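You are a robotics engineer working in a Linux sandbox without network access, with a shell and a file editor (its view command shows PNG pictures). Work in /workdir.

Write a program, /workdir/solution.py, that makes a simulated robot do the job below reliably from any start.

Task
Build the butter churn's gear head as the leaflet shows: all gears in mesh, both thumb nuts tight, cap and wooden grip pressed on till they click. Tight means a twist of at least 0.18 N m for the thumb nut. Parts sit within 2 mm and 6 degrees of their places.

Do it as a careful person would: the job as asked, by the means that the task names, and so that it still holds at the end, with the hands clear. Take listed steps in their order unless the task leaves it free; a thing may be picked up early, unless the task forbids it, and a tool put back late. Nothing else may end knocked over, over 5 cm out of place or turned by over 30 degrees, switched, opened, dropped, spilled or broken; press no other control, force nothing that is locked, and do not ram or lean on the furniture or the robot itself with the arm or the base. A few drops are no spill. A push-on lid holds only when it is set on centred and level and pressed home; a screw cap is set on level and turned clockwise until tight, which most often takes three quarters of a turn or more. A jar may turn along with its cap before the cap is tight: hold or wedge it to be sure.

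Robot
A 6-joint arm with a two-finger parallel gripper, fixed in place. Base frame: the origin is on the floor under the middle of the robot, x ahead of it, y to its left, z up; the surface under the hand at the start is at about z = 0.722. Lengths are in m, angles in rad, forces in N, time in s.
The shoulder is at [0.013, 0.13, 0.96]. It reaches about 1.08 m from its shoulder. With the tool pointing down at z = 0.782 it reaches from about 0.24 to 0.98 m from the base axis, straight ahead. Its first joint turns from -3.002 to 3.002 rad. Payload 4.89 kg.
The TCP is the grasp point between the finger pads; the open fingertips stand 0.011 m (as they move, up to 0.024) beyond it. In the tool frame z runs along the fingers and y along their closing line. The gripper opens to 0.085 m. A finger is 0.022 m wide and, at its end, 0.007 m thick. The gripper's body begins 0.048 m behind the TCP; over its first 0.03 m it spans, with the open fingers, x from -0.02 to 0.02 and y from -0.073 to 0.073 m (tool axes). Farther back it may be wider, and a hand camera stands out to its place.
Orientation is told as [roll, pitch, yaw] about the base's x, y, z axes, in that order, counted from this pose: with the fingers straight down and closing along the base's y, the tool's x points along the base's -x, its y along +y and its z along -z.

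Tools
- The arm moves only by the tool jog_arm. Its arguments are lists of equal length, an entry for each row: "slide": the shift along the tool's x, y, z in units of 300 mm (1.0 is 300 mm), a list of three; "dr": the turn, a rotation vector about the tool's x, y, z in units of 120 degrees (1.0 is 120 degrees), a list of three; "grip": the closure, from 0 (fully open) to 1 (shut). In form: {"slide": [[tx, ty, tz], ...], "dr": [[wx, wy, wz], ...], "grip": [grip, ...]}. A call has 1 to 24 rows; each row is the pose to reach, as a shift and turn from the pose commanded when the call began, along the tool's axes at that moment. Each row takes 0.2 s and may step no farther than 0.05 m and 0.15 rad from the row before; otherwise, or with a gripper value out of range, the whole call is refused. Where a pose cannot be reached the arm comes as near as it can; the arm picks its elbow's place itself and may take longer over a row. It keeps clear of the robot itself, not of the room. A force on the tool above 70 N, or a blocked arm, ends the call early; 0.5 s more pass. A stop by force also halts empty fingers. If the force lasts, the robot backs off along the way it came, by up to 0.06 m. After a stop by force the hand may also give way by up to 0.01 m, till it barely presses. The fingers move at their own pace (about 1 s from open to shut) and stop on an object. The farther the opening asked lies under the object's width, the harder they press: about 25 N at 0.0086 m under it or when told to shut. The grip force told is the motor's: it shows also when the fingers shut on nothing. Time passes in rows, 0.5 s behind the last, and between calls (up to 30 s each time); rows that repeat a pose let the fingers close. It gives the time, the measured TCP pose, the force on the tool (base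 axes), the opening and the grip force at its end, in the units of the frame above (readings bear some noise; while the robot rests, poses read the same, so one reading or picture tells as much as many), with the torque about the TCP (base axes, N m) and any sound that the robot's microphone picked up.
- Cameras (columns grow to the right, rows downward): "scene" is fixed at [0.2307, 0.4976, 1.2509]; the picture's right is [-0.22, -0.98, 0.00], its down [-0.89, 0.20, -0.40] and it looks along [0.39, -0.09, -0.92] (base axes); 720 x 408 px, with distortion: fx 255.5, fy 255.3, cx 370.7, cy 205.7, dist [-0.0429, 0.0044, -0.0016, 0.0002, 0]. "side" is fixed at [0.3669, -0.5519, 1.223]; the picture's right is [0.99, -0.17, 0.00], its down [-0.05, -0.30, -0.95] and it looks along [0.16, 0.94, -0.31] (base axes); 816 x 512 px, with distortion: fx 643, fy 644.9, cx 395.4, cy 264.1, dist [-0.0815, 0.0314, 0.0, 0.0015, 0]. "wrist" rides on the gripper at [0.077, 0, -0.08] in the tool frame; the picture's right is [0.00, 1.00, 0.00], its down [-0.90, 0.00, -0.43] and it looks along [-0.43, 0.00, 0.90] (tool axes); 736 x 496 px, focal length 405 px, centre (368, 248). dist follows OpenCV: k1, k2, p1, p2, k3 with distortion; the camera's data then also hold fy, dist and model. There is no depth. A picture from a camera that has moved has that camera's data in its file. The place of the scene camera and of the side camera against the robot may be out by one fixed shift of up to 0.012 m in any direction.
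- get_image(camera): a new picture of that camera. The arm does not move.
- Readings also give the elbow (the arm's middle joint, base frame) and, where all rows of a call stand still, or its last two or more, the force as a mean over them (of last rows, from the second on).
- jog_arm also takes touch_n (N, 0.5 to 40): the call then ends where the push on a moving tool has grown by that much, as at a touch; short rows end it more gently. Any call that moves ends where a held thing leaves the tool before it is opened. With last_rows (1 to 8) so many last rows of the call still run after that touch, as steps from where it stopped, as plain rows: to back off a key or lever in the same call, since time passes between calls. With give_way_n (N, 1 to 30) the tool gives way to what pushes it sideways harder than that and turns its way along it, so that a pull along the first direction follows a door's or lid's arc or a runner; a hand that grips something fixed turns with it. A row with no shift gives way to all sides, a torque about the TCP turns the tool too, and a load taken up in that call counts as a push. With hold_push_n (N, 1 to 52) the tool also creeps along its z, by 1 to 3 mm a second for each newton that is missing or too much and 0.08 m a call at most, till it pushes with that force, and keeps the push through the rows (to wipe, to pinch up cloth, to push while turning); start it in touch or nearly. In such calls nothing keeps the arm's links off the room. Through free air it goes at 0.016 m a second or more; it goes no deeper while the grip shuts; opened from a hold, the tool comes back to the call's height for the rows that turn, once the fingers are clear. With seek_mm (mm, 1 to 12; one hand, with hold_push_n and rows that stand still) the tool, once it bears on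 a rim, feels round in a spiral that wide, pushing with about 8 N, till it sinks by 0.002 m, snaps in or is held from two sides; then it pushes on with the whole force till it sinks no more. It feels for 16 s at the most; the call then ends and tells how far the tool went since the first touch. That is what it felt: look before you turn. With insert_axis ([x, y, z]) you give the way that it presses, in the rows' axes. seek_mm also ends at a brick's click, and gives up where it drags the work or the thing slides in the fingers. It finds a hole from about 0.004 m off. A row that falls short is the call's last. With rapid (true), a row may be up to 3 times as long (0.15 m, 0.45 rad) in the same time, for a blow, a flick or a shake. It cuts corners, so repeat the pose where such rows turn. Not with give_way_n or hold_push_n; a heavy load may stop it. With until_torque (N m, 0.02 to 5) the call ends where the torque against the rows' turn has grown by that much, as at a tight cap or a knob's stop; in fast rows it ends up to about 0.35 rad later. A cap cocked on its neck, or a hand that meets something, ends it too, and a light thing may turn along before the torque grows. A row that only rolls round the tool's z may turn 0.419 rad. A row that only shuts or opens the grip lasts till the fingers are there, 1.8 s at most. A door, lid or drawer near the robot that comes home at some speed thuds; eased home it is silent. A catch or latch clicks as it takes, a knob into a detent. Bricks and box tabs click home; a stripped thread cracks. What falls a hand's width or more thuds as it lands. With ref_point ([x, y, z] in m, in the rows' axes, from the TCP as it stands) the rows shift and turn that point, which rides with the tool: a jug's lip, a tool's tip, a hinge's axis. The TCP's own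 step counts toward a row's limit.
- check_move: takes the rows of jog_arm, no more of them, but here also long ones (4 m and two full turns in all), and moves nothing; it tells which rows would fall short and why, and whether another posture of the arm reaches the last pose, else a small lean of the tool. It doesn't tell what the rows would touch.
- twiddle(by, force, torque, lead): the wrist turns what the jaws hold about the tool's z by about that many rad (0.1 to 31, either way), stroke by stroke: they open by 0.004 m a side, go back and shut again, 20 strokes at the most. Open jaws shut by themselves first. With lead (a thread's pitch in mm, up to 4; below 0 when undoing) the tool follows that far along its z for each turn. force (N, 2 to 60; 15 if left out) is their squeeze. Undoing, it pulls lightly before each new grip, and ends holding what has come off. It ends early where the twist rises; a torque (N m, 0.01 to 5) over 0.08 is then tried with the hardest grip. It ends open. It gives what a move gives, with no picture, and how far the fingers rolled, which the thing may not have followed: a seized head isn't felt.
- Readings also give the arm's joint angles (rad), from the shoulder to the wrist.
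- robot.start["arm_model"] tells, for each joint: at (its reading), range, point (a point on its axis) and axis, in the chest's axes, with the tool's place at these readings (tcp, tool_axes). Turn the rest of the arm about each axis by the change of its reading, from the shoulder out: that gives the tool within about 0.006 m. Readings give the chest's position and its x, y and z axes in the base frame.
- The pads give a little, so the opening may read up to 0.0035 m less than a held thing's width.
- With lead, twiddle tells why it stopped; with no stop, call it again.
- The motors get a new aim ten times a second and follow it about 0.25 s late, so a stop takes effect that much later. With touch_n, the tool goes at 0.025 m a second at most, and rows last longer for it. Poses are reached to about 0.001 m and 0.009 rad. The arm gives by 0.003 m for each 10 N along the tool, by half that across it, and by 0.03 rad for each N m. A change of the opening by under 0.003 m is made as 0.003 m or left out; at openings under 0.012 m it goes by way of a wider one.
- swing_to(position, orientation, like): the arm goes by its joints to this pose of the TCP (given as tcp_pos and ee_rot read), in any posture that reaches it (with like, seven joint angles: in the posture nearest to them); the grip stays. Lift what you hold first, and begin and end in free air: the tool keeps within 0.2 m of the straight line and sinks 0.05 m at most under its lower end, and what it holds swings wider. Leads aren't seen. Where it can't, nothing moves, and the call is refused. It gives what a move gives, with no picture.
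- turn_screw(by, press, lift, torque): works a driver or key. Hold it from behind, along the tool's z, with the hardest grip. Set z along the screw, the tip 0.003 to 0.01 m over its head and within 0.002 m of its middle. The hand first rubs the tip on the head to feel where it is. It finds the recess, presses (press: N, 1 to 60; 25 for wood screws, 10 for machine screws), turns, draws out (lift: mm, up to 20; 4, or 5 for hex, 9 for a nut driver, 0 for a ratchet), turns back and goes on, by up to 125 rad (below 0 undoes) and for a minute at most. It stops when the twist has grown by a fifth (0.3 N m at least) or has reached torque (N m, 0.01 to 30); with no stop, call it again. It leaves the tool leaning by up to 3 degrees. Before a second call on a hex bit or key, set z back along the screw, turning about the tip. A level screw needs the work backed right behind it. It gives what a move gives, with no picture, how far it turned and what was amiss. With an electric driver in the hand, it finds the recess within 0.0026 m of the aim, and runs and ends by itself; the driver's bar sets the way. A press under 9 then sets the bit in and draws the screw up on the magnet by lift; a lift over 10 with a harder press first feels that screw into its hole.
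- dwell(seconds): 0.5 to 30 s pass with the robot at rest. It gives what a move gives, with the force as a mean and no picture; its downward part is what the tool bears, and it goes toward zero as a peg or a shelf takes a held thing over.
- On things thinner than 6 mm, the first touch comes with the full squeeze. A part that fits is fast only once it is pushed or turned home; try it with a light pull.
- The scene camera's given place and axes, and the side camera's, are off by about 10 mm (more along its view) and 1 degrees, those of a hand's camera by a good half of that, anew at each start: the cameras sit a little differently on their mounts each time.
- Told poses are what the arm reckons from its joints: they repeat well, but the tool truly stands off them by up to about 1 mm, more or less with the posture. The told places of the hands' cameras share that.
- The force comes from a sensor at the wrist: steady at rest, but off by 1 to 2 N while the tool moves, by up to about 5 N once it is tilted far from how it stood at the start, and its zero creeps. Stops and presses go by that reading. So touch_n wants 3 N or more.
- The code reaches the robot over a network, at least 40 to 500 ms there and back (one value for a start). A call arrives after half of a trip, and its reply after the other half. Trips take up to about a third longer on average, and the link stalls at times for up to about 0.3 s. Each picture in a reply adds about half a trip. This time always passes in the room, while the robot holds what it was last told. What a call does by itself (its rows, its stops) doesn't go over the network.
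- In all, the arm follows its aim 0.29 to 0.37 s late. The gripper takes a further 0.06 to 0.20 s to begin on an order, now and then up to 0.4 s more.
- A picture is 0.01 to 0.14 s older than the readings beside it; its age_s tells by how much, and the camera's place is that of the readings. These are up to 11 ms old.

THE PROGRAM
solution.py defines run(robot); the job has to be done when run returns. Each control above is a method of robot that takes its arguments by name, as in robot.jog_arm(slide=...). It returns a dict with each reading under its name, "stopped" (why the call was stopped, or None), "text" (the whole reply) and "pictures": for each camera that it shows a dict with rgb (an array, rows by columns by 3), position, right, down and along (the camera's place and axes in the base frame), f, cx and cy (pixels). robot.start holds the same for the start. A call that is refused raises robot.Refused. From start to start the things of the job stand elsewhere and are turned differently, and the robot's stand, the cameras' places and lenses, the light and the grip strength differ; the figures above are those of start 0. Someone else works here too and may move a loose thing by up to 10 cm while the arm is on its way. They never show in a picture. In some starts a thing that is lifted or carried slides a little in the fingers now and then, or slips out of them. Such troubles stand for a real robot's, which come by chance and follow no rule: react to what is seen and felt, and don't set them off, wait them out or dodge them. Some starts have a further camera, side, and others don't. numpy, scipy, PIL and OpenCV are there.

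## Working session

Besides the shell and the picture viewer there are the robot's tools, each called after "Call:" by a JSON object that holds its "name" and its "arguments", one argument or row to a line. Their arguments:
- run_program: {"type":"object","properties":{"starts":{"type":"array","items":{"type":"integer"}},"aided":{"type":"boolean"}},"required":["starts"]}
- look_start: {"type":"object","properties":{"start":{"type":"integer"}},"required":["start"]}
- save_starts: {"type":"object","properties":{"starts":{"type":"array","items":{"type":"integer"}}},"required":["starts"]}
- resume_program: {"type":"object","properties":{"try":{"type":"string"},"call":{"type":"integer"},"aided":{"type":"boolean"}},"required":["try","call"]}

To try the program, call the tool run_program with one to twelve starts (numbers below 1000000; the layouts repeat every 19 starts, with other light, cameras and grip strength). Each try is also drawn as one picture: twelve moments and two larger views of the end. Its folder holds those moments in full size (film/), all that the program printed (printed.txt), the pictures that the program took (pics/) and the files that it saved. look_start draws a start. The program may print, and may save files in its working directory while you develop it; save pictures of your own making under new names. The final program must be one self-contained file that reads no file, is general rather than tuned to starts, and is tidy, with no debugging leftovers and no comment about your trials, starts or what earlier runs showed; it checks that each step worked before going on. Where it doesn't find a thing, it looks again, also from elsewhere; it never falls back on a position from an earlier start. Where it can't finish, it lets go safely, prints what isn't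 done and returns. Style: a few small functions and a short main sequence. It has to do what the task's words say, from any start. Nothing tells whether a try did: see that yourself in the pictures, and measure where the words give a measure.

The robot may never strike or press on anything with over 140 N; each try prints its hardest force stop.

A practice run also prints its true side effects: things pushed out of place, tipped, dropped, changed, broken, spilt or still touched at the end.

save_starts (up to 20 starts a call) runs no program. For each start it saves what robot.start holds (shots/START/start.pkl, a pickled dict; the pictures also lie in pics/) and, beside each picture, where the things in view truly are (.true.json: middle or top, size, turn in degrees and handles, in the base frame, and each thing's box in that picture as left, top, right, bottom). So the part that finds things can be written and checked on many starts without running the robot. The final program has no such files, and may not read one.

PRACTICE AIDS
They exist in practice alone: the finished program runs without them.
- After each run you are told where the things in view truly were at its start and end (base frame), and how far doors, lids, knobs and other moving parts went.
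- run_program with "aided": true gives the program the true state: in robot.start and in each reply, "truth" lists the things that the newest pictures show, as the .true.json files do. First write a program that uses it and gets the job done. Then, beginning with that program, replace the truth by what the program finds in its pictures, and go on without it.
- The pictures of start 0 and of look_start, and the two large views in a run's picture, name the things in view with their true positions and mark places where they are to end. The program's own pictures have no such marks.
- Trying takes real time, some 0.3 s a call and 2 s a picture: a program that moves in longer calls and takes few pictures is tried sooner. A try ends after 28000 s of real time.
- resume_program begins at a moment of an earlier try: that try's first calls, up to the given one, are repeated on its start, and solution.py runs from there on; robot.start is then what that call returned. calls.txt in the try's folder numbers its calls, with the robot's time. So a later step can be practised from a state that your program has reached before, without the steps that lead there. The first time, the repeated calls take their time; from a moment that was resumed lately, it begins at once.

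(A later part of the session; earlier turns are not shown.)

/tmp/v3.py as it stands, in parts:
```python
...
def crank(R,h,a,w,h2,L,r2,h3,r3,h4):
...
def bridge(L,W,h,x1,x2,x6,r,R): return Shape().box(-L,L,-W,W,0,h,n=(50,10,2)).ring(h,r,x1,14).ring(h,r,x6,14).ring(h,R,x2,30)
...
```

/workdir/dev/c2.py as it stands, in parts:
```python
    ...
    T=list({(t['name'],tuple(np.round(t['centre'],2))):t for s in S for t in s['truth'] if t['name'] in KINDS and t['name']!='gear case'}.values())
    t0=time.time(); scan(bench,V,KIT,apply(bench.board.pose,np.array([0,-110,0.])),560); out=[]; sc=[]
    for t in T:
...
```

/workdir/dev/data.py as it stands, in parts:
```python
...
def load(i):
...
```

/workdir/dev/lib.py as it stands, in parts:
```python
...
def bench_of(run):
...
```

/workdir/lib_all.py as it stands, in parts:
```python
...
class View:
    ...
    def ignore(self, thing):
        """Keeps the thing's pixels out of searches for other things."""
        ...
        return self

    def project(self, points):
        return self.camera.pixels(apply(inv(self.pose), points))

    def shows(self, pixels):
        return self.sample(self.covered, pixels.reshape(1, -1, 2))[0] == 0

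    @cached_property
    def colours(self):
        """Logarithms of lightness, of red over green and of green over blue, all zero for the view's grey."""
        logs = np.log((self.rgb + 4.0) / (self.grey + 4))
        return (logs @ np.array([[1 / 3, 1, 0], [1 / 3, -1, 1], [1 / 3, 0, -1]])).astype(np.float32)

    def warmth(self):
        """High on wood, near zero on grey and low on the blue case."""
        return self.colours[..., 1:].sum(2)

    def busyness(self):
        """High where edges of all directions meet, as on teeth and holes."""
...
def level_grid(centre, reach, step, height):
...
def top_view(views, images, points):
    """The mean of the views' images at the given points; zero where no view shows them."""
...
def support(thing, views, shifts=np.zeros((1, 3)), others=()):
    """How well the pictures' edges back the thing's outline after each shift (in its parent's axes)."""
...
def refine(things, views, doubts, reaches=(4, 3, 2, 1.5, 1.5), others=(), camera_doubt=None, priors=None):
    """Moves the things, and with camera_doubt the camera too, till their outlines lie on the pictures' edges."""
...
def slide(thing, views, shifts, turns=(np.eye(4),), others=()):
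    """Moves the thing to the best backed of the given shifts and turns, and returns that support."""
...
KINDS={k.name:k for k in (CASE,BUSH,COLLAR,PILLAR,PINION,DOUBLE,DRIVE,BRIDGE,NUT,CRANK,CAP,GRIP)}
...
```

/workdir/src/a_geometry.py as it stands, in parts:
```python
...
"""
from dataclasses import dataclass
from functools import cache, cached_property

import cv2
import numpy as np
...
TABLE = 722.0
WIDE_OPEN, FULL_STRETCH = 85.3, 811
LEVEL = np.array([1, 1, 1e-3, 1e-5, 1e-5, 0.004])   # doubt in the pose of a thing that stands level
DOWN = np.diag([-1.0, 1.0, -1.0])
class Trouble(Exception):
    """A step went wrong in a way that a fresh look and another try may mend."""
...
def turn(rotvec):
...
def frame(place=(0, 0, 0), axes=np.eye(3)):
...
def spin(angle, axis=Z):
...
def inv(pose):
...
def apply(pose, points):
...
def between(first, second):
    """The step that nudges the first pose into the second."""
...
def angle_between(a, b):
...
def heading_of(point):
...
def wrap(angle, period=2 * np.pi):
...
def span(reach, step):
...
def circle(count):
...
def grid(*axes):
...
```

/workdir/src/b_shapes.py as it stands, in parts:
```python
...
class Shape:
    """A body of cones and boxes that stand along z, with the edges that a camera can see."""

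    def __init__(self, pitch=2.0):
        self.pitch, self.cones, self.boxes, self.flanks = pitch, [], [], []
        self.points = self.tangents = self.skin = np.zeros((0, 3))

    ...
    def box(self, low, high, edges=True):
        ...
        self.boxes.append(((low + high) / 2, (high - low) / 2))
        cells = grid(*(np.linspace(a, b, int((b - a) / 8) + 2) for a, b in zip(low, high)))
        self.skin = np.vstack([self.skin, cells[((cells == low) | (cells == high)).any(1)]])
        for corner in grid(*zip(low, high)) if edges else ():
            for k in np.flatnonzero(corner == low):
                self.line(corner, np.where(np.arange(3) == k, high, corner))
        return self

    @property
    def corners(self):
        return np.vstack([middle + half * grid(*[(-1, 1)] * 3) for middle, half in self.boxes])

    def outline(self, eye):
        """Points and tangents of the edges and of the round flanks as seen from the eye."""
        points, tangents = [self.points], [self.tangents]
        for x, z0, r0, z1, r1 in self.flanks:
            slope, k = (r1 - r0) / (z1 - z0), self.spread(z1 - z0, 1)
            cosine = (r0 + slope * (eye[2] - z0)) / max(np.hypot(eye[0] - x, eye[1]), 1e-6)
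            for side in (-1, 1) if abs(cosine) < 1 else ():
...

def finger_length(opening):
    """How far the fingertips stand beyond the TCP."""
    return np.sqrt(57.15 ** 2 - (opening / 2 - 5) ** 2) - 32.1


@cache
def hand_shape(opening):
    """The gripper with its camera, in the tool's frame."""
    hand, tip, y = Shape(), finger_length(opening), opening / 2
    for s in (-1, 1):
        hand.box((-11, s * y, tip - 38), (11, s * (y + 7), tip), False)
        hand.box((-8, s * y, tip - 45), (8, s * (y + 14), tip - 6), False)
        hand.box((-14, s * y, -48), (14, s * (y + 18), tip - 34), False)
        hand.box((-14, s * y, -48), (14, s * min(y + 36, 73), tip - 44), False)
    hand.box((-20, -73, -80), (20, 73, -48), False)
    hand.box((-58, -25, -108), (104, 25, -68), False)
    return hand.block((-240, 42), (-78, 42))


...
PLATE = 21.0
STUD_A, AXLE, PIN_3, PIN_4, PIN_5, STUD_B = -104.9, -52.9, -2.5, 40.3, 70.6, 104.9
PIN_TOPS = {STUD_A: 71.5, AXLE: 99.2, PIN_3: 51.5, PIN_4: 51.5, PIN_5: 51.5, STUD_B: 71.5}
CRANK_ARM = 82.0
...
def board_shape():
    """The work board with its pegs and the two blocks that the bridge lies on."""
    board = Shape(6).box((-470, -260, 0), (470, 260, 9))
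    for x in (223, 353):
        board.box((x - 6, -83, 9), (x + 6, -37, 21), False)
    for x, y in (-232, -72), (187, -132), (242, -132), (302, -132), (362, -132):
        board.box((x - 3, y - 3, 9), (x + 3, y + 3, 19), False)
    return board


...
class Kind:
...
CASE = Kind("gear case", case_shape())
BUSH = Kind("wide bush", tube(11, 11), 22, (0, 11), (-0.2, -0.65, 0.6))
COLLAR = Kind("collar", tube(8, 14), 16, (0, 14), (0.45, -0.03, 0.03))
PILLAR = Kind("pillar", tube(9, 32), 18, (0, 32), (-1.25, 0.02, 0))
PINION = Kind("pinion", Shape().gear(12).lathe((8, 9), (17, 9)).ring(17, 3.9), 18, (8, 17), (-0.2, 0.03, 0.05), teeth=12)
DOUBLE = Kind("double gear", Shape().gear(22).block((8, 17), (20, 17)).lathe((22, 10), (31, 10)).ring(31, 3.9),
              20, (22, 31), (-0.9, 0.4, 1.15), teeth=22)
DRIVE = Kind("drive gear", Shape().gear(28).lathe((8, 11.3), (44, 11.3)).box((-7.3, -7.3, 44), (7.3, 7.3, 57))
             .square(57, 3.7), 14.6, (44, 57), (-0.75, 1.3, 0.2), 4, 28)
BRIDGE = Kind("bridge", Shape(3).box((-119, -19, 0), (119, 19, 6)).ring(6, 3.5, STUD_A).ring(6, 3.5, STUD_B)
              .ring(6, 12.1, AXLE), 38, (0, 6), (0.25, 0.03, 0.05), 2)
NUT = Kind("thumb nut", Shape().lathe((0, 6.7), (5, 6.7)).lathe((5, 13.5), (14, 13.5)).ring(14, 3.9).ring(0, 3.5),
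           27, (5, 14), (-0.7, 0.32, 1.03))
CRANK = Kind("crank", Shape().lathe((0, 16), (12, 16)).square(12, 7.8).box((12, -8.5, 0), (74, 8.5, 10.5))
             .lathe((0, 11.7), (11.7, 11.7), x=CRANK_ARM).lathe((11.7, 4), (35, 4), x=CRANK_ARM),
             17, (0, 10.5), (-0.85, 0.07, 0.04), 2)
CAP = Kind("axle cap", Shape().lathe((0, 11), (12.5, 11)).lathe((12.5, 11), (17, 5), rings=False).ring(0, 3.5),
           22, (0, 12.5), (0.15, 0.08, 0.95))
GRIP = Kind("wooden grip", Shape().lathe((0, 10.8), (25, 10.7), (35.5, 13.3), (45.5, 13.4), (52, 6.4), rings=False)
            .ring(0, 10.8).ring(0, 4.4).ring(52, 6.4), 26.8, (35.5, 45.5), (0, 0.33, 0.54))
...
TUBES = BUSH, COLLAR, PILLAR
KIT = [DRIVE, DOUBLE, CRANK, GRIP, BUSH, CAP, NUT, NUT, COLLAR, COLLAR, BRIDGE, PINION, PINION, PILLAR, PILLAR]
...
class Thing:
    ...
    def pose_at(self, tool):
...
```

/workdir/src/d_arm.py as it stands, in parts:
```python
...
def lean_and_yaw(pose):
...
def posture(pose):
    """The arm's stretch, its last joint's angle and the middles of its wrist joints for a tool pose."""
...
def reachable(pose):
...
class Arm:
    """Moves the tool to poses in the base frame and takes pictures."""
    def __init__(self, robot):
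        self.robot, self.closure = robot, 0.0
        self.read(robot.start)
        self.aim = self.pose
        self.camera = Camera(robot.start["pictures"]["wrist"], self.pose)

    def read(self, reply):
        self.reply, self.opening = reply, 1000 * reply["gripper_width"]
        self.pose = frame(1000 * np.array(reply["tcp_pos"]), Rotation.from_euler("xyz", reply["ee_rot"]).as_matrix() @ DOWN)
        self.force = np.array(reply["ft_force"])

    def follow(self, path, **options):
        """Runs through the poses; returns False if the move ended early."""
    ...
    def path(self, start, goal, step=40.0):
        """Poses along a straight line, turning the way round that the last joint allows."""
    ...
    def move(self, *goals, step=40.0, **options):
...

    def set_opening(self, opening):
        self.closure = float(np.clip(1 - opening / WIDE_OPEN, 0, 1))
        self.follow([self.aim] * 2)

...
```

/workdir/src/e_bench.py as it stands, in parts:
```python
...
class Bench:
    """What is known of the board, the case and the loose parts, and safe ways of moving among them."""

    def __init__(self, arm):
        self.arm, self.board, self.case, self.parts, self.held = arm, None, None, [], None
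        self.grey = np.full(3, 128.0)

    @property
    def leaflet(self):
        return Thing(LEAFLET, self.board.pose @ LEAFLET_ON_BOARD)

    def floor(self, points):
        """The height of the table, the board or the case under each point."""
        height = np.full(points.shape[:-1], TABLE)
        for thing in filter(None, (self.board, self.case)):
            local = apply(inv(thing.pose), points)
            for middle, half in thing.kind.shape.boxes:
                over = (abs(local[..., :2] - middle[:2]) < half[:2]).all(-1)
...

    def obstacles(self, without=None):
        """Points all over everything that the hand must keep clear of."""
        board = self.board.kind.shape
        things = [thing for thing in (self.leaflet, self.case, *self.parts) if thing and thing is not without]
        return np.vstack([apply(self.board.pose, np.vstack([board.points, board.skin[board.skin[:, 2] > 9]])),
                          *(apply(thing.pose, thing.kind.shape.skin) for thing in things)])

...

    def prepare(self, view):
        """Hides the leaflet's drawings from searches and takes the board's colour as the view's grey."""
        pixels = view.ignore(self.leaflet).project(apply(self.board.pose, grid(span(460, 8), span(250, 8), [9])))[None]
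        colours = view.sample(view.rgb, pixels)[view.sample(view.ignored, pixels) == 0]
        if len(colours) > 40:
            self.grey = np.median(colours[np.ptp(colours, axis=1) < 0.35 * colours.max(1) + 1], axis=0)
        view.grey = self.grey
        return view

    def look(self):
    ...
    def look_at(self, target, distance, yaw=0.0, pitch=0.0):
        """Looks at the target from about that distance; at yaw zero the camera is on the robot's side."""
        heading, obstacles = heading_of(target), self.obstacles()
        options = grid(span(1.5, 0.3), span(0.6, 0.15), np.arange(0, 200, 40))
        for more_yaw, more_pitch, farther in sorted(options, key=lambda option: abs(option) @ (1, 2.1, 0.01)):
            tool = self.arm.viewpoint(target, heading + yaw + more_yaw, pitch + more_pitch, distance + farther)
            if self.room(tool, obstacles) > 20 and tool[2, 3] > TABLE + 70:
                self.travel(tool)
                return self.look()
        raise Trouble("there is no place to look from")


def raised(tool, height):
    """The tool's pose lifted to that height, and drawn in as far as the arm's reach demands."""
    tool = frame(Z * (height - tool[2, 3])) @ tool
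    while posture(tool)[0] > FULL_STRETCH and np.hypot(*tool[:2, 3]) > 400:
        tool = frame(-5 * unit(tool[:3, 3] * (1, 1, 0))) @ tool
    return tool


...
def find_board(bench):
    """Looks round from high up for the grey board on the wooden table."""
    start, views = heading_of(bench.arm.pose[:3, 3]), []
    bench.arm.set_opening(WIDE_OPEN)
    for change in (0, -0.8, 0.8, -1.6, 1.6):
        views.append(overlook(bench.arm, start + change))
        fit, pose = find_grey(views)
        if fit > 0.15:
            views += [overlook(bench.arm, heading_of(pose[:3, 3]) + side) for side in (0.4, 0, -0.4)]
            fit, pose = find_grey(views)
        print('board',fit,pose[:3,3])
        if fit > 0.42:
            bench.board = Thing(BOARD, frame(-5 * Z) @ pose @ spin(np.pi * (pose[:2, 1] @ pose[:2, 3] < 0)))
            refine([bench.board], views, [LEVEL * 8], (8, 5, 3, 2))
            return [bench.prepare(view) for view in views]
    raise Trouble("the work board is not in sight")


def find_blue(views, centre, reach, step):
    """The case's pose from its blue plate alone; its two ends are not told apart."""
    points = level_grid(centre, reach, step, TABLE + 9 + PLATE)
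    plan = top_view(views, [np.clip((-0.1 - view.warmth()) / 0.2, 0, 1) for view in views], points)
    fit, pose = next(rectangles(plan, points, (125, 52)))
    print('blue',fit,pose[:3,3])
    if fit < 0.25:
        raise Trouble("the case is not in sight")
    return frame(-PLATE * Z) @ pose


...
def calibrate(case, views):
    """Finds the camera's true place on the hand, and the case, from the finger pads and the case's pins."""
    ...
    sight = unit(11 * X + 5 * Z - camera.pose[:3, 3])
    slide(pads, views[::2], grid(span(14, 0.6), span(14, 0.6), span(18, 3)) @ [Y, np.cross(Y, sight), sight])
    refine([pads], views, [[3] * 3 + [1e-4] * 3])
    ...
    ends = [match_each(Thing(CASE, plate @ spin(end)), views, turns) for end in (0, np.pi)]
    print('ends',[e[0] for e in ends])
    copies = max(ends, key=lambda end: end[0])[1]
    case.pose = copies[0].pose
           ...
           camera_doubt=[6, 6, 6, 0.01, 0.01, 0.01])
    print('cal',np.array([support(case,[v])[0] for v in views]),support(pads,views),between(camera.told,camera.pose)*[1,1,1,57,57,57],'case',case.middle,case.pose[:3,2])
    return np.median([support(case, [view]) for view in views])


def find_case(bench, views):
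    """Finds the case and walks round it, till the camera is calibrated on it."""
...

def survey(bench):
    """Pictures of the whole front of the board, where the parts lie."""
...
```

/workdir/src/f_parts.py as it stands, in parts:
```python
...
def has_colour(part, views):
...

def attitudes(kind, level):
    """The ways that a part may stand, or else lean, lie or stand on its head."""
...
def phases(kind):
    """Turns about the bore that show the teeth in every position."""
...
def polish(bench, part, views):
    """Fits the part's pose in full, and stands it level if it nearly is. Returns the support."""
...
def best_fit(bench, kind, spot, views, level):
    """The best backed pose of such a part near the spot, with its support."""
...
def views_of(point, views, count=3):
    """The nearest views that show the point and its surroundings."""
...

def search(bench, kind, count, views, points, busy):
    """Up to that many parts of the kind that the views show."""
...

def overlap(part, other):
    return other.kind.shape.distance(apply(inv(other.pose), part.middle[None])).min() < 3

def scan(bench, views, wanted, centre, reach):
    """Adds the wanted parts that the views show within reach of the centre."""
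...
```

View /workdir/runs/014_start8/film.png

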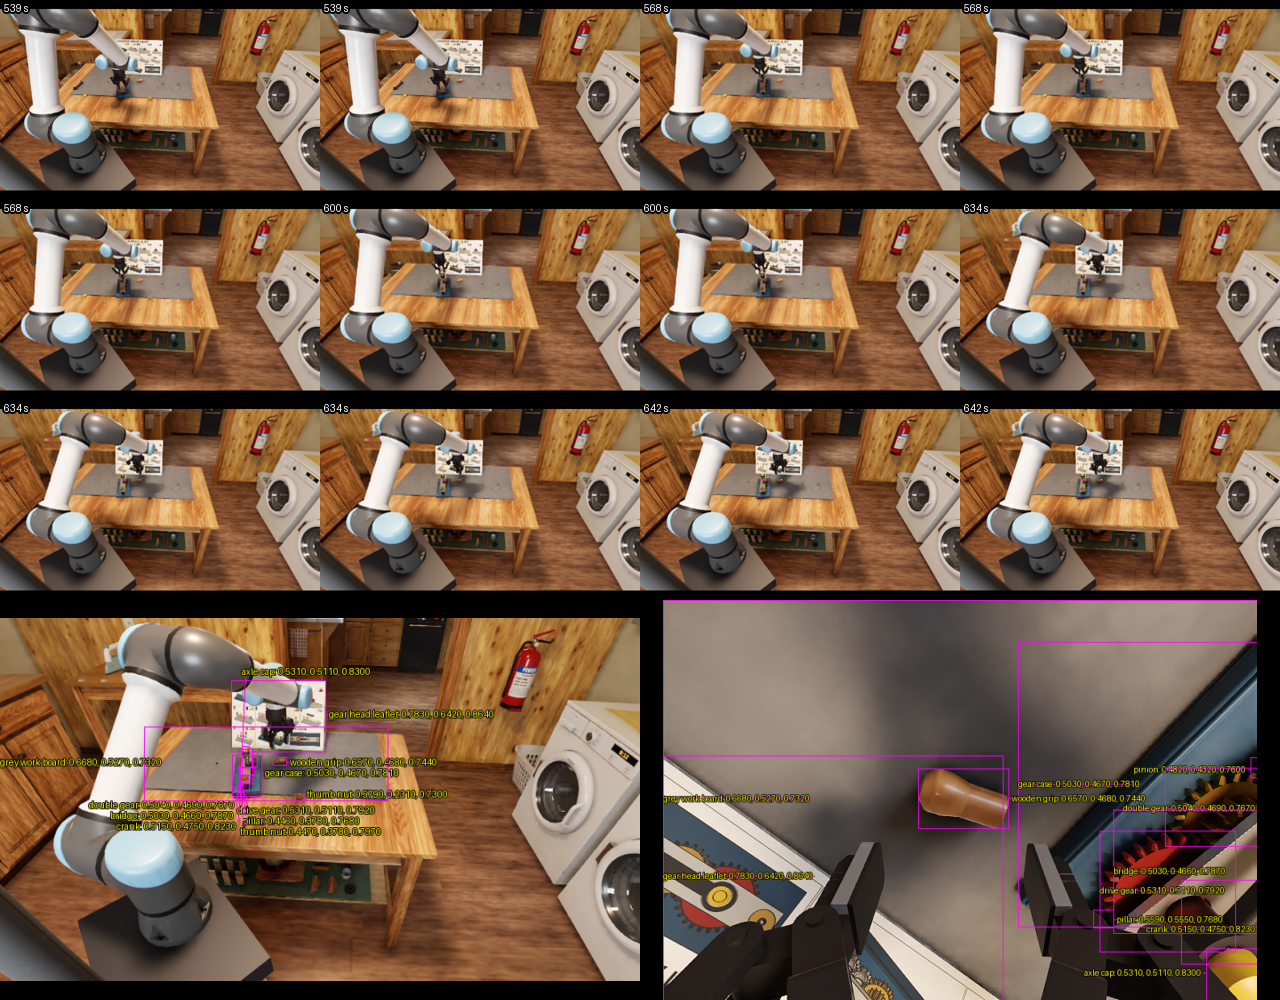

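```bash
cd /workdir && python - <<'E'
p='src/b_shapes.py'; s=open(p).read()
s=s.replace('''def finger_length(opening):''','''class Group(Shape):
    """Several things taken as one body."""

    def __init__(self, things):
        self.members = [(thing.kind.shape, thing.pose, inv(thing.pose)) for thing in things]
        self.boxes = things[0].kind.shape.boxes
        self.points = np.vstack([apply(pose, shape.points) for shape, pose, _ in self.members])
        self.skin = np.vstack([apply(pose, shape.skin) for shape, pose, _ in self.members])

    def outline(self, eye):
        outlines = [(pose, *shape.outline(apply(back, eye))) for shape, pose, back in self.members]
        return (np.vstack([apply(pose, points) for pose, points, _ in outlines]),
                np.vstack([tangents @ pose[:3, :3].T for pose, _, tangents in outlines]))

    def distance(self, points):
        return np.min([shape.distance(apply(back, points)) for shape, _, back in self.members], axis=0)


def finger_length(opening):''')
s=s.replace('''def hand_shape(opening):
    """The gripper with its camera, in the tool's frame."""
    hand, tip, y = Shape(), finger_length(opening), opening / 2
    for s in (-1, 1):
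        hand.box((-11, s * y, tip - 38), (11, s * (y + 7), tip), False)
        hand.box((-8, s * y, tip - 45), (8, s * (y + 14), tip - 6), False)
        hand.box((-14, s * y, -48), (14, s * (y + 18), tip - 34), False)
        hand.box((-14, s * y, -48), (14, s * min(y + 36, 73), tip - 44), False)''','''def hand_shape(opening, play=0):
    """The gripper with its camera, in the tool's frame; each finger may move outwards by the play."""
    hand, tip, inner, y = Shape(), finger_length(opening), opening / 2, opening / 2 + play
    for s in (-1, 1):
        hand.box((-11, s * inner, tip - 38), (11, s * (y + 7), tip), False)
        hand.box((-8, s * inner, tip - 45), (8, s * (y + 14), tip - 6), False)
        hand.box((-14, s * inner, -48), (14, s * (y + 18), tip - 34), False)
        hand.box((-14, s * inner, -48), (14, s * min(y + 36, 73), tip - 44), False)''')
s=s.replace('''        board.box((x - 3, y - 3, 9), (x + 3, y + 3, 19), False)
''','''        board.box((x - 3, y - 3, 9), (x + 3, y + 3, 19), False)
    board.skin = np.vstack([board.points, board.skin[board.skin[:, 2] > 9]])
''')
s=s.replace('''    @property
    def corners(self):''','''    @cached_property
    def corners(self):''')
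s=s.replace('''    @property
    def size(self):''','''    @cached_property
    def size(self):''').replace('''    @property
    def middle(self):
        return self.shape.skin.min(0)''','''    @cached_property
    def middle(self):
        return self.shape.skin.min(0)''')
s=s.replace('''    @property
    def tilt(self):''','''    def moved(self, change):
        return Thing(self.kind, change @ self.pose)

    @property
    def tilt(self):''')
open(p,'w').write(s)

p='src/e_bench.py'; s=open(p).read()
a=s.index('    def __init__'); b=s.index('    @property\n    def leaflet')
s=s[:a]+'''    def __init__(self, arm):
        self.arm, self.board, self.case, self.held = arm, None, None, None
        self.parts, self.fitted = [], []    # the poses of the fitted parts count from the case
        self.grey = np.full(3, 128.0)

    def rebuild(self):
        """Makes the fitted parts a part of the case's shape."""
        self.case.kind = Kind(CASE.name, Group([Thing(CASE, np.eye(4)), *self.fitted]))

    def missing(self):
        """The kinds of the parts whose whereabouts are not known."""
        return list((Counter(KIT) - Counter(part.kind for part in self.parts + self.fitted)).elements())

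'''+s[b:]
a=s.index('    def obstacles'); b=s.index('    def prepare')
s=s[:a]+'''    def scene(self, without=None, near=None):
        """Everything that the hand must keep clear of."""
        parts = [part for part in self.parts if part is not without
                 and (near is None or np.linalg.norm(part.middle - near) < 120 + part.kind.size[0] / 2)]
        return Group([self.board, self.leaflet, *filter(None, [self.case]), *parts])

    def room(self, tools, scene):
        """The least clearance of the hand as it is now, with what it holds, at these poses."""
        room = clearances(tools, hand_shape(round(self.arm.opening)), scene).min()
        for tool in tools if self.held and room > 0 else ():
            pose, shape = self.held.pose_at(tool), self.held.kind.shape
            room = min(room, shape.distance(apply(inv(pose), scene.skin)).min())
        return room

    def travel(self, goal):
        """Goes to the goal by the lowest way that is clear, and well above anything loose."""
        start, scene = self.arm.aim, self.scene()
        margin = min(14, self.room([start], scene) - 1, self.room([goal], scene) - 1)
        low = max(start[2, 3], goal[2, 3])
        if np.linalg.norm((goal - start)[:2, 3]) > 30:
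            hanging = apply(self.held.pose_at(start), self.held.kind.shape.skin)[:, 2].min() if self.held else np.inf
            low = max(low, TABLE + 78 + max(26, start[2, 3] - hanging))
        for height in np.arange(low, max(low, 1080) + 1, 25):
            stops = [start, raised(start, height), raised(goal, height), goal]
            if self.room(sum((self.arm.path(a, b, 15) for a, b in zip(stops, stops[1:])), []), scene) >= margin:
                return self.arm.go(*stops[1:])
        raise Trouble("there is no clear way")

'''+s[b:]
s=s.replace("heading, obstacles = heading_of(target), self.obstacles()","heading, scene = heading_of(target), self.scene()")
s=s.replace("if self.room(tool, obstacles) > 20 and tool[2, 3] > TABLE + 70:","if tool[2, 3] > TABLE + 95 and self.room([tool], scene) > 18:")
s=s.replace('''def raised(tool, height):''','''def clearances(tools, hand, scene):
    """How far the hand and the wrist stay from the scene at each pose; below zero out of reach."""
    corners = np.array([apply(tool, hand.corners) for tool in tools])
    room = np.minimum(scene.distance(corners), corners[..., 2] - TABLE).min(1)
    for k in np.flatnonzero(room > 0):
        if not reachable(tools[k]):
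            room[k] = -1
            continue
        local, joints = apply(inv(tools[k]), scene.skin), posture(tools[k])[2]
        near = local[(local[:, 2] < 50) & (abs(local[:, :2]) < 130).all(1)]
        wrist = min(joints[:, 2].min() - TABLE - 20, cdist(joints, scene.skin).min()) - 62
        room[k] = min(room[k], wrist, hand.distance(near).min(initial=25))
    return room


def raised(tool, height):''')
s=s.replace("span(18, 3)","span(24, 3)")
s=s.replace("        print('board',fit,pose[:3,3])\n","").replace("    print('blue',fit,pose[:3,3])\n","").replace("    print('ends',[e[0] for e in ends])\n","")
a=s.index("    print('cal',"); b=s.index("    return np.median([support(case")
s=s[:a]+s[b:]
a=s.index('def survey')
s=s[:a]+'''def survey(bench, yaw=0.0):
    """Pictures of the whole front of the board, where the parts lie."""
    bench.arm.set_opening(WIDE_OPEN)
    spots = [(x, -255, 9) for x in span(450, 150)] + [(-x, -50, 9) for x in span(400, 200)]
    views = [bench.look_at(spot, 310, yaw, -0.1) for spot in apply(bench.board.pose, np.array(spots))]
    slide(bench.board, views, grid(span(16, 1), span(16, 1), [0]), [spin(angle) for angle in span(0.02, 0.005)])
    refine([bench.board], views, [LEVEL * 2], (2, 1.5))
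    return views


def close_views(bench, point, pitch=-0.2):
    """Two close pictures of the point, from the left and from the right."""
    side = np.sign(wrap(lean_and_yaw(bench.arm.aim)[1] - heading_of(point))) or 1
    return [bench.look_at(point, 200, yaw * side, pitch) for yaw in (0.8, -0.8)]


'''
open(p,'w').write(s)

p='src/a_geometry.py'; s=open(p).read()
s=s.replace("from dataclasses import dataclass","from collections import Counter\nfrom dataclasses import dataclass")
open(p,'w').write(s)

p='src/d_arm.py'; s=open(p).read()
s=s.replace('''        self.robot, self.closure = robot, 0.0
''','''        self.robot, self.closure, self.clicks = robot, 0.0, 0
''')
s=s.replace('''        self.force = np.array(reply["ft_force"])
''','''        self.clicks += any(word in str(reply.get("heard")) for word in ("snap", "click"))
''')
s=s.replace('''    def set_opening(self''','''    def go(self, *goals, **options):
        """A move that should meet nothing."""
        if not self.move(*goals, **options):
            raise Trouble(f"the arm stopped on its way ({self.reply['stopped'] or 'out of reach'})")

    def set_opening(self''')
open(p,'w').write(s)

p='src/f_parts.py'; s=open(p).read()
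a=s.index('def search'); b=s.index('def overlap')
s=s[:a]+'''def identify(bench, kind, spot, views):
    """The part of that kind at the spot and how sure that is, 1 being quite sure; 0 if none is there."""
    sure = 0.38 if kind.teeth else 0.62
    score, part = best_fit(bench, kind, spot, views, True)
    if score < sure or kind is GRIP or kind.ways != 2 and np.ptp(bench.floor(apply(part.pose, kind.shape.skin))) > 0:
        score, part = max((score, part), best_fit(bench, kind, spot, views, False), key=lambda fit: fit[0] - 0.02 * fit[1].tilt)
    if DEBUG is not None: DEBUG.append((kind.name,0,spot[:3,3],score,part,has_colour(part,views)))
    return score / sure * (score > 0.65 * sure and has_colour(part, views)), part


def search(bench, kind, count, views, points, busy):
    """Up to that many parts of the kind that the views show."""
    found = []
    for _, (contrast, spot) in zip(range(count + 5), spots(bench, kind, views, points, busy)):
        near = views_of(spot[:3, 3], views)
        if sum(score > 1 for score, _ in found) >= count or contrast < 0.005:
            break
        score, part = identify(bench, kind, spot, near) if len(near) > 1 else (0, None)
        if score and not any(overlap(part, other) for other in bench.parts):
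            same = [fit for fit in found if overlap(part, fit[1])]
            found = [fit for fit in found if fit not in same] + [max([(score, part), *same], key=lambda fit: fit[0])]
    return [part for _, part in sorted(found, key=lambda fit: -fit[0])[:count]]


'''+s[b:]
a=s.index('def scan')
s=s[:a]+'''def scan(bench, views, centre, reach):
    """Adds the missing parts that the views show within reach of the centre."""
    points = level_grid(centre, reach, 2, TABLE + 20)
    on_table = (abs(apply(inv(bench.board.pose), points)[..., :2] + (0, 130)) < (540, 270)).all(2)
    busy = top_view(views, [view.busyness() for view in views], points) * on_table
    for kind, count in Counter(bench.missing()).items():
        for view, thing in product(views, [bench.case, *bench.parts]):
            view.ignore(thing)
        bench.parts += search(bench, kind, count, views, points, busy)


def recheck(bench, views):
    """Measures the known parts that the views show anew, and forgets those that are gone."""
    for part in list(bench.parts):
        near = views_of(part.middle, views)
        if len(near) > 1:
            seen = Thing(part.kind, part.pose)
            if polish(bench, seen, near) > 0.8 * sure_support(part.kind) and has_colour(seen, near):
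                part.pose = seen.pose
            else:
                bench.parts.remove(part)


def locate(bench, kind):
    """A loose part of the kind, with close pictures that show it where it lies now."""
    for attempt in range(6):
        if not any(part.kind is kind for part in bench.parts):
            views = survey(bench, (0, 0.5, -0.5)[attempt % 3])
            recheck(bench, views)
            scan(bench, views, apply(bench.board.pose, -110 * Y), 600)
        known = [part for part in bench.parts if part.kind is kind]
        if known:
            part = min(known, key=lambda part: np.linalg.norm(part.middle - bench.case.middle))
            bench.arm.set_opening(WIDE_OPEN)
            views = close_views(bench, part.middle)
            bench.parts.remove(part)
            recheck(bench, views)
            spot = frame(part.middle, turn(Z * heading_of(part.pose[:3, 0]) * (kind.ways == 2)))
            score, seen = identify(bench, kind, spot, views)
            if score:
                bench.parts.append(seen)
            if bench.missing():
                scan(bench, views, part.middle, 160)
            if score:
                return seen, views
    raise Trouble(f"the {kind.name} is nowhere to be seen")


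DEBUG=None
'''
s=s.replace("    sure = 0.38 if kind.teeth else 0.62\n","    sure = sure_support(kind)\n")
s=s.replace("def attitudes(",'''def sure_support(kind):
    """The support at which such a part is surely there."""
    return 0.38 if kind.teeth else 0.62


def attitudes(''')
open(p,'w').write(s)
p='src/a_geometry.py'; s=open(p).read()
s=s.replace("from functools import cache, cached_property\n","from functools import cache, cached_property\nfrom itertools import product\n")
open(p,'w').write(s)
E
sed -i 's/scan(bench,V,KIT,/scan(bench,V,/' dev/c2.py dev/c3.py
cat > src/g_grasp.py <<'E'
# ---------------------------------------------------------------- choosing a grasp

@cache
def holds(kind):
    """Ways to hold the kind, best first: a cost, the end, the lean, the shift aside and the fingertips' bite."""
    table = grid((0, np.pi)[:1 + (kind.ways == 2)], span(2.4, 0.1), span(9, 3), np.arange(17))
    _, lean, aside, bite = table.T[..., None]
    band = np.arange(*kind.band, 0.5) + 0.25 - np.mean(kind.band)
    on_pad = (abs(band * np.sin(lean) + aside) < 10) & (abs(band * np.cos(lean) + bite - 18) < 17.5)
    contact = 0.5 * on_pad.sum(1, keepdims=True)
    cost = 3 * abs(lean) + 0.25 * np.maximum(min(12, contact.max()) - contact, 0) + 0.08 * abs(aside) + 0.05 * abs(bite - 9)
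    table = np.c_[cost, table][contact[:, 0] >= 4.5]
    return table[np.argsort(table[:, 0])]


def hold_pose(kind, end, lean, aside, bite):
    """The tool's pose in the part's frame."""
    centre = frame((kind.middle[0] * (kind is CRANK), 0, np.mean(kind.band)))
    return centre @ spin(end) @ spin(lean, Y) @ frame((aside, 0, finger_length(kind.width) - bite), DOWN)


def alike(part):
    """The poses that the part might as well have, since it is the same all round or at both ends."""
    kind, pose = part.kind, part.pose
    if kind.ways:
        return [pose @ spin(angle) for angle in circle(4 if kind is DRIVE else 1)]
    ends = [pose, pose @ frame(Z * kind.size[2]) @ spin(np.pi, Y)][:1 + (kind in TUBES)]
    return [end @ spin(heading_of(end[2, :3]) * (part.tilt > 0.05) + angle) for end in ends for angle in circle(24)]


def easiest(options, hold, hand, scene):
    """Of the part's poses, each with a cost, the one where the hold is easiest: the whole cost and the tool's pose."""
    options = [(cost, pose @ hold) for cost, pose in options if (pose @ hold)[2, 2] < -0.48]
    rooms = clearances([tool for _, tool in options], hand, scene) if options else []
    rated = [(cost + angle_between(tool[:3, 2], -Z) + 0.15 * abs(posture(tool)[1]) + 0.6 * max(3 - room, 0), tool)
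             for (cost, tool), room in zip(options, rooms) if room > 1 and in_easy_reach(tool, hand, scene)]
    return min(rated, key=lambda option: option[0], default=(np.inf, None))


def in_easy_reach(tool, hand, scene):
    """Whether the hand can come in along its fingers and go straight up again."""
    return posture(tool)[0] < FULL_STRETCH - 4 and clearances([backed(tool, 60), frame(60 * Z) @ tool], hand, scene).min() > 1


def backed(tool, distance):
    return tool @ frame(-distance * Z)


def plan(bench, part, goals, most_lean=np.pi):
    """The tool's poses for taking the part and for setting it at one of the goals; None if no hold suits both."""
    kind, starts = part.kind, [(0, pose) for pose in alike(part)]
    hand = hand_shape(round(kind.width + 3), 4)
    here, there = bench.scene(part, part.middle), bench.scene(part, goals[0][1][:3, 3])
    best, limit = None, np.inf
    for cost, *way in holds(kind)[abs(holds(kind)[:, 2]) <= most_lean]:
        if cost > limit:
            break
        hold = hold_pose(kind, *way)
        if min(hand.distance(apply(inv(hold), kind.shape.skin)).min(), kind.shape.distance(apply(hold, hand.corners)).min()) > 1:
            taking, start = easiest(starts, hold, hand, here)
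            setting, end = easiest(goals, hold, hand, there) if cost + taking < limit else (np.inf, None)
            if cost + taking + setting < limit:
                best, limit = (start, end), cost + taking + setting - 0.4
    return best
E
cat > src/h_work.py <<'E'
# ---------------------------------------------------------------- handling a part

def reach_for(bench, part, tool, views=()):
    """Brings the open fingers round the part, after a last look at it. Returns the hold."""
    arm, kind, hold = bench.arm, part.kind, inv(part.pose) @ tool
    bench.travel(backed(tool, 60))
    arm.set_opening(max(kind.width + 11, 50))
    view = bench.look()
    shifted = Thing(kind, part.pose)
    if slide(shifted, [view], grid(span(8, 0.5), span(8, 0.5), [0])) < 0.55 * sure_support(kind):
        raise Trouble(f"the {kind.name} is not where it was")
    if np.linalg.norm(shifted.middle - part.middle) > 2.5:
        part.pose, views = shifted.pose, ()
    refine([part], [view, *views], [[2, 2, 0.7, 0.01, 0.01, 0.02]], (2, 1.5))
    refine([part], [view], [[1, 1, 0.1, 0.002, 0.002, 0.01]], (2, 1.5))
    arm.set_opening(kind.width + 11)
    tool = part.pose @ hold
    arm.go(backed(tool, 30))
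    if not arm.move(tool, step=5, touch_n=6):
        short = between(arm.pose, tool)[2]
        arm.move(backed(arm.pose, 1.2 if short < 3 else 40))
        if short >= 3:
            raise Trouble(f"the fingers met something beside the {kind.name}")
    return hold


def take(bench, part, tool, views=()):
    """Grips the loose part and lifts it."""
    arm, hold = bench.arm, reach_for(bench, part, tool, views)
    arm.set_opening(0)
    if abs(arm.opening - part.kind.width + 0.5) > 3:
        let_go(bench, arm.opening)
        raise Trouble(f"the fingers missed the {part.kind.name}")
    bench.parts.remove(part)
    bench.held = Thing(part.kind, frame(between(arm.pose, part.pose @ hold)[:3] * (1, 0, 1)) @ inv(hold), True)
    arm.go(frame(20 * Z) @ arm.aim, frame(60 * Z) @ arm.aim, step=15)


def let_go(bench, width):
    """Opens the fingers a little and draws them back."""
    arm, bench.held = bench.arm, None
    arm.set_opening(width + 10)
    arm.move(backed(arm.aim, 25), backed(arm.aim, 60), step=15)


def measure_hold(bench, view):
    """Finds how the held part sits in the fingers now."""
    held = bench.held
    if bench.arm.opening < held.kind.width - 4:
        bench.held = None
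        raise Trouble(f"the {held.kind.name} has slipped out")
    refine([held], [view], [[1, 1, 1, 0.02, 0.02, 0.01 + 0.1 * (held.kind.teeth > 0)]])


def measure_case(bench, views, doubt=(1, 1, 0.5, 0.002, 0.002, 0.005)):
    """Follows the case, which creeps as it is worked on."""
    others = [bench.held] if bench.held else []
    refine([bench.case], views, [doubt], (3, 2, 1.5, 1.5), others)
    return support(bench.case, views, others=others)[0]


# ---------------------------------------------------------------- the steps

@dataclass(eq=False)
class Step:
    kind: Kind
    x: float              # along the case
    z: float              # above its plate
    rest: float = 0       # how far above its seat the part rests till it is screwed or pressed home
    fastened: bool = False

    def seat(self, bench):
        """The part's place, counted from the case."""
        hosts = {part.kind: part.pose for part in bench.fitted}
        if self.kind is GRIP:
            return hosts[CRANK] @ frame((CRANK_ARM, 0, 11.7))
        yaw = wrap(heading_of(hosts[DRIVE][:3, 0]), np.pi / 2) if self.kind is CRANK else 0
        return frame((self.x, 0, PLATE + self.z), turn(Z * yaw))

    @property
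    def lead(self):
        """How far above its seat the part meets the top of its pin."""
        return 23.3 if self.kind is GRIP else PIN_TOPS[AXLE if self.kind is BRIDGE else self.x] - PLATE - self.z


def seat_goals(bench, step):
    """Poses in which the part may be let go on its pin, each with a cost."""
    seat, turns = bench.case.pose @ step.seat(bench), circle({0: 24, 2: 1, 4: 4}[step.kind.ways])
    drops = [drop for drop in (0, 4, 8) if drop == 0 or step.kind in TUBES and drop < step.lead - 5]
    return [(0.12 * drop + 0.3 * abs(np.sin(angle)) * (step.kind is not GRIP), seat @ frame(Z * (step.rest + drop)) @ spin(angle))
            for drop in drops for angle in turns]


def thread_on(bench, step, goal):
    """Slides the held part down its pin to the goal, which counts from the case, and lets go."""
    arm, held, seat = bench.arm, bench.held, step.seat(bench)
    lead = step.lead - apply(inv(seat), apply(goal, held.kind.shape.skin))[:, 2].min()

    def tool(height, twist=0.0):
        return bench.case.pose @ seat @ frame(Z * height, turn(Z * twist)) @ inv(seat) @ goal @ inv(held.pose)

    def height():
        return (arm.pose - tool(0))[:3, 3] @ (bench.case.pose @ seat)[:3, 2]

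    for gap in (45, 9):
        bench.travel(tool(lead + gap))
        view = bench.look()
        measure_hold(bench, view)
        measure_case(bench, [view])
    arm.go(tool(lead + 4))
    for _ in range(3):
        if arm.move(tool(0), step=1.5, touch_n=7) or height() < 2:
            break
        now = height()
        if now > lead - 4 or not step.kind.teeth:
            down = arm.aim[:3, :3].T @ -(bench.case.pose @ seat)[:3, 2]
            arm.follow([arm.aim] * 4, hold_push_n=9, seek_mm=4, insert_axis=down.tolist())
        else:
            arm.follow([tool(now, twist) for twist in (0.05, 0.1, 0.15, 0.2, 0.1, 0, -0.1, -0.2, -0.1, 0)])
    if height() > lead - 4:
        raise Trouble(f"the {step.kind.name} does not find its pin")
    let_go(bench, step.kind.width)


def fit(bench, step):
    """Fetches a part and puts it on its pin."""
    part, views = locate(bench, step.kind)
    grasp = plan(bench, part, seat_goals(bench, step), 1.15)
    if not grasp:
        raise Trouble(f"the {step.kind.name} cannot be gripped as it lies")
    goal = inv(bench.case.pose) @ grasp[1] @ inv(grasp[0]) @ part.pose
    take(bench, part, grasp[0], views)
    thread_on(bench, step, goal)


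def inspect(bench, step):
    """Looks at the step's pin. Returns the part on it, counted from the case, or None."""
    kind, seat = step.kind, step.seat(bench)
    bench.arm.set_opening(WIDE_OPEN)
    views = close_views(bench, apply(bench.case.pose @ seat, kind.middle), -0.35)
    part = Thing(kind, bench.case.pose @ seat)
    turns = [spin(yaw) @ spin(droop, Y) for yaw, droop in grid(span(0.6, 0.025), (0, 0.05, 0.09))] if kind is CRANK else phases(kind)
    slide(part, views, grid(span(1, 1), span(1, 1), np.arange(-1, step.lead)) @ part.pose[:3, :3].T, turns, [bench.case])
    refine([bench.case], views, [[1, 1, 0.5, 0.003, 0.003, 0.005]], (3, 2, 1.5, 1.5), [part])
    refine([part], views, [[1, 1, 2, 0.05, 0.05, 0.05 if kind.ways or kind.teeth else 1e-4]], (2, 1.5, 1.5), [bench.case])
    for gear in (fitted for fitted in bench.fitted if fitted.kind.teeth):
        seen = gear.moved(bench.case.pose)
        slide(seen, views, np.zeros((1, 3)), phases(gear.kind), [part])
        gear.pose = inv(bench.case.pose) @ seen.pose
    bench.rebuild()
    if support(part, views, others=[bench.case]) > 0.65 * sure_support(kind) and has_colour(part, views):
        return part.moved(inv(bench.case.pose))
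    return None


def straddle(bench, part):
    """Brings the open fingers round a part that is on its pin, with the tool along the pin."""
    grasp = plan(bench, part, [(0, pose) for pose in alike(part)], 0.01)
    if not grasp:
        raise Trouble(f"there is no room for the fingers at the {part.kind.name}")
    reach_for(bench, part, grasp[0])


def tighten(bench, step, nut):
    """Turns the thumb nut down till the wrist feels the torque."""
    arm = bench.arm
    straddle(bench, nut)
    for _ in range(8):
        arm.read(arm.robot.twiddle(by=12.5, lead=1.0, torque=TIGHT, force=15))
        arm.aim = arm.pose
        step.fastened = "rose to the torque" in (arm.reply["stopped"] or "")
        if step.fastened:
            break
    let_go(bench, NUT.width)


def press(bench, step, part):
    """Pushes the part home with the shut fingertips, harder and harder till it clicks."""
    arm, top = bench.arm, part.pose @ frame(Z * part.kind.size[2])
    options = [(0, top @ spin(angle)) for angle in circle(24)]
    _, tool = easiest(options, frame(Z * (finger_length(0) + 4), DOWN), hand_shape(0), bench.scene())
    if tool is None:
        raise Trouble(f"there is no room to press the {part.kind.name}")
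    arm.set_opening(0)
    bench.travel(backed(tool, 8))
    arm.move(backed(tool, -step.lead), step=1.5, touch_n=5)
    clicks = arm.clicks
    for force in (12, 22, 32, 42, 52):
        arm.follow([arm.aim] * 8, hold_push_n=force)
        if arm.clicks > clicks:
            step.fastened = True
            break
    arm.move(backed(arm.aim, 10), backed(arm.aim, 50), step=10)


def swing_crank(bench, step, crank):
    """Turns the crank till it points along the bridge."""
    arm, axle = bench.arm, bench.case.pose @ frame(X * AXLE)
    yaw = heading_of((inv(axle) @ crank.pose)[:3, 0])
    straddle(bench, crank)
    arm.set_opening(0)
    arm.follow([axle @ spin(-yaw * k) @ inv(axle) @ arm.aim for k in np.r_[np.linspace(0, 1, 12), 1]])
    let_go(bench, CRANK.width)


def fault(bench, step, part):
    """What is still amiss with the part on its pin, if anything."""
    height = (inv(step.seat(bench)) @ part.pose)[2, 3]
    if height > step.rest + 2.5:
        return "sits too high"
    if step.rest and not (step.fastened and height < 1.5):
        return "is not fast"
    if step.kind is CRANK and abs(heading_of(part.pose[:3, 0])) > 0.05:
        return "points aside"
    return None


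def install(bench, step):
    """Works at the step till pictures show the part at its place."""
    part = None
    for _ in range(8):
        try:
            if part is None:
                step.fastened = False
                fit(bench, step)
            else:
                {NUT: tighten, CRANK: swing_crank}.get(step.kind, press)(bench, step, part.moved(bench.case.pose))
        except Trouble as trouble:
            print(f"Trying again: {trouble}.")
            if bench.held:
                raise
        part = inspect(bench, step)
        amiss = fault(bench, step, part) if part else "is not on its pin"
        if not amiss:
            bench.fitted.append(part)
            return bench.rebuild()
        if amiss == "sits too high":
            bench.parts.append(part.moved(bench.case.pose))
            part = None
    raise Trouble(f"the {step.kind.name} {amiss}")


TIGHT = 0.25


def run(robot):
    bench = Bench(Arm(robot))
    steps = [Step(BUSH, AXLE, 0), Step(PINION, PIN_4, 0), Step(PINION, PIN_5, 0), Step(DOUBLE, PIN_3, 0),
             Step(DRIVE, AXLE, 11), Step(PILLAR, STUD_A, 0), Step(PILLAR, STUD_B, 0), Step(COLLAR, PIN_4, 17),
             Step(COLLAR, PIN_5, 17), Step(BRIDGE, 0, 32), Step(NUT, STUD_A, 38, 6), Step(NUT, STUD_B, 38, 6),
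             Step(CRANK, AXLE, 55), Step(CAP, AXLE, 69.5, 0.8), Step(GRIP, AXLE + CRANK_ARM, 66.7, 1)]
    try:
        find_case(bench, find_board(bench))
        for step in steps:
            install(bench, step)
    except Trouble as trouble:
        print(f"Not done: {trouble}.")
E
cat > dev/p1.py <<'E'
# offline: plan all grasps for each dataset
import lib
from lib import *
import os,time,sys
def steps(): return [Step(BUSH, AXLE, 0), Step(PINION, PIN_4, 0), Step(PINION, PIN_5, 0), Step(DOUBLE, PIN_3, 0),
             Step(DRIVE, AXLE, 11), Step(PILLAR, STUD_A, 0), Step(PILLAR, STUD_B, 0), Step(COLLAR, PIN_4, 17),
             Step(COLLAR, PIN_5, 17), Step(BRIDGE, 0, 32), Step(NUT, STUD_A, 38, 6), Step(NUT, STUD_B, 38, 6),
             Step(CRANK, AXLE, 55), Step(CAP, AXLE, 69.5, 0.8), Step(GRIP, AXLE + CRANK_ARM, 66.7, 1)]
for d in sorted(glob.glob('/workdir/runs/01[5679]*')):
    r=os.path.basename(d)
    if not os.path.exists(d+'/state.pkl') or (sys.argv[1:] and not any(r.endswith(a) for a in sys.argv[1:])): continue
    bench,S,view=bench_of(r)
    if os.path.exists(d+'/parts.pkl'): bench.parts=[Thing(KINDS[n],p) for n,p in pickle.load(open(d+'/parts.pkl','rb'))]
    else:
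        scan(bench,[view(s) for s in S if s['tag']=='survey'],apply(bench.board.pose,np.array([0,-110,0.])),560); pickle.dump([(p.kind.name,p.pose) for p in bench.parts],open(d+'/parts.pkl','wb'))
    out=[]; t00=time.time()
    for st in steps():
        known=[p for p in bench.parts if p.kind is st.kind]
        if known:
            part=min(known,key=lambda p:np.linalg.norm(p.middle-bench.case.middle)); t0=time.time(); g=plan(bench,part,seat_goals(bench,st),1.15); dt=time.time()-t0
            if g is None: out.append('%s t%d NONE %.0fs'%(st.kind.name,np.degrees(part.tilt),dt))
            else:
                loc=inv(bench.case.pose@st.seat(bench))@g[1]; tip=apply(loc,Z*finger_length(st.kind.width)); a,b=[np.degrees(angle_between(t[:3,2],-Z)) for t in g]
                if a>3 or b>3 or dt>3 or len(sys.argv)==2: out.append('%s t%d pick%d set%d tip(%.0f,%.0f) %.0fs'%(st.kind.name[-6:],np.degrees(part.tilt),a,b,np.hypot(*tip[:2]),tip[2],dt))
            bench.parts.remove(part)
        bench.fitted.append(Thing(st.kind,st.seat(bench)@spin(.087*(st.kind is CRANK),Y))); bench.rebuild()
    print(r[4:],'%.0fs'%(time.time()-t00),'; '.join(out),flush=True)
E
./py dev/p1.py 27
```

```text
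start27 16s e bush t0 pick0 set0 tip(0,8) 4s; pinion t0 pick0 set0 tip(0,9) 0s; pinion t0 pick0 set0 tip(0,9) 0s; e gear t0 pick0 set0 tip(0,21) 0s; e gear t0 pick0 set0 tip(0,45) 0s; pillar t0 pick0 set0 tip(0,7) 0s; pillar t0 pick0 set0 tip(0,7) 0s; collar t0 pick0 set0 tip(0,3) 1s; collar t0 pick0 set0 tip(0,3) 1s; bridge t0 pick0 set0 tip(0,-6) 0s; mb nut t0 pick0 set0 tip(0,10) 0s; mb nut t13 pick7 set5 tip(6,11) 2s; crank t0 pick0 set0 tip(39,2) 2s; le cap t0 pick0 set0 tip(0,3) 1s; n grip t85 pick45 set44 tip(1,31) 5s
```

```bash
cd /workdir && sed -i 's/gear(22).block((8, 17), (20, 17))/gear(22).block((8, 17.4), (22, 17.4))/' src/b_shapes.py && (./py dev/p1.py 19 20 21 22 24 25 26 27 38 23 28 > /tmp/a.txt 2>&1 & ./py dev/p1.py 31 32 33 34 35 36 37 29 30 > /tmp/b.txt 2>&1; wait; cat /tmp/a.txt /tmp/b.txt)
```

```text
start19 21s e bush t0 pick0 set1 tip(0,9) 8s; pillar t0 pick5 set7 tip(1,7) 0s; le cap t33 pick33 set1 tip(0,3) 1s; n grip t86 pick40 set39 tip(4,37) 7s
start20 16s e bush t0 pick0 set1 tip(0,10) 6s; pillar t0 pick5 set6 tip(1,7) 0s; mb nut t39 pick39 set1 tip(3,12) 1s; mb nut t0 pick11 set12 tip(1,11) 2s; n grip t86 pick57 set34 tip(1,34) 2s
start21 13s e bush t0 pick0 set0 tip(0,11) 5s; pinion t27 pick27 set0 tip(0,9) 0s; n grip t70 pick59 set13 tip(1,32) 1s
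start22 19s e bush t0 pick0 set0 tip(0,10) 11s; pinion t22 pick22 set0 tip(0,9) 0s; pinion t29 pick29 set0 tip(0,9) 0s; wooden grip t110 NONE 1s
start24 19s e bush t0 pick0 set0 tip(0,11) 3s; collar t93 pick34 set51 tip(2,14) 6s; mb nut t6 pick6 set0 tip(6,9) 1s; n grip t86 pick57 set33 tip(2,32) 4s
start25 22s e bush t22 pick22 set0 tip(0,9) 6s; n grip t86 pick29 set60 tip(8,37) 11s
start26 19s e bush t0 pick0 set1 tip(0,9) 9s; pinion t68 NONE 1s; n grip t55 pick49 set11 tip(2,32) 4s
start27 17s e bush t0 pick0 set0 tip(0,8) 4s; mb nut t13 pick7 set5 tip(6,11) 2s; n grip t85 pick45 set44 tip(1,31) 6s
start38 14s e bush t0 pick0 set1 tip(0,8) 3s; pillar t0 pick5 set7 tip(1,7) 0s; le cap t33 pick33 set1 tip(3,2) 2s; n grip t86 pick40 set39 tip(4,38) 5s
start23 16s e bush t0 pick0 set0 tip(0,8) 3s; pillar t0 pick11 set11 tip(2,7) 1s; collar t0 pick11 set11 tip(0,5) 3s; n grip t86 pick57 set27 tip(1,33) 4s
start28 15s e bush t0 pick0 set0 tip(0,9) 5s; e gear t14 pick14 set0 tip(0,24) 0s; e gear t16 pick16 set0 tip(0,46) 0s; n grip t85 pick56 set26 tip(3,36) 4s
start31 32s e bush t0 pick0 set1 tip(0,11) 5s; pillar t97 pick56 set39 tip(1,13) 6s; collar t0 pick17 set18 tip(3,6) 6s; bridge t0 pick11 set12 tip(2,-6) 0s; mb nut t0 pick22 set24 tip(4,13) 3s; n grip t85 pick33 set48 tip(5,38) 7s
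start32 16s e bush t0 pick0 set0 tip(0,9) 6s; mb nut t42 pick42 set0 tip(3,9) 1s; n grip t85 pick51 set38 tip(3,37) 4s
start33 23s e bush t0 pick0 set0 tip(0,9) 8s; pinion t0 pick11 set11 tip(0,11) 0s; bridge t0 pick17 set17 tip(3,-6) 2s; mb nut t0 pick17 set17 tip(4,12) 3s; n grip t87 pick58 set26 tip(1,33) 3s
start34 17s e bush t0 pick0 set0 tip(0,10) 6s; pinion t20 pick20 set0 tip(0,10) 0s; pillar t72 pick55 set17 tip(6,14) 3s; n grip t72 pick55 set15 tip(2,35) 2s
start35 21s e bush t0 pick0 set0 tip(0,11) 8s; pinion t0 pick11 set11 tip(0,11) 0s; pillar t0 pick11 set11 tip(2,7) 1s; n grip t85 pick22 set60 tip(7,38) 5s
start36 27s e bush t0 pick0 set0 tip(0,10) 9s; pinion t14 pick14 set0 tip(0,9) 0s; collar t0 pick11 set11 tip(1,4) 5s; mb nut t0 pick11 set11 tip(1,11) 1s; n grip t86 pick57 set30 tip(2,37) 7s
start37 19s e bush t0 pick0 set0 tip(0,8) 5s; mb nut t89 pick55 set34 tip(0,10) 5s; n grip t85 pick57 set26 tip(2,37) 4s
start29 14s e bush t0 pick0 set0 tip(0,10) 7s; pinion t25 pick25 set0 tip(0,9) 0s; n grip t86 pick57 set26 tip(1,34) 2s
start30 13s e bush t0 pick0 set0 tip(0,11) 4s; collar t78 NONE 2s; n grip t86 pick58 set33 tip(0,35) 2s
```

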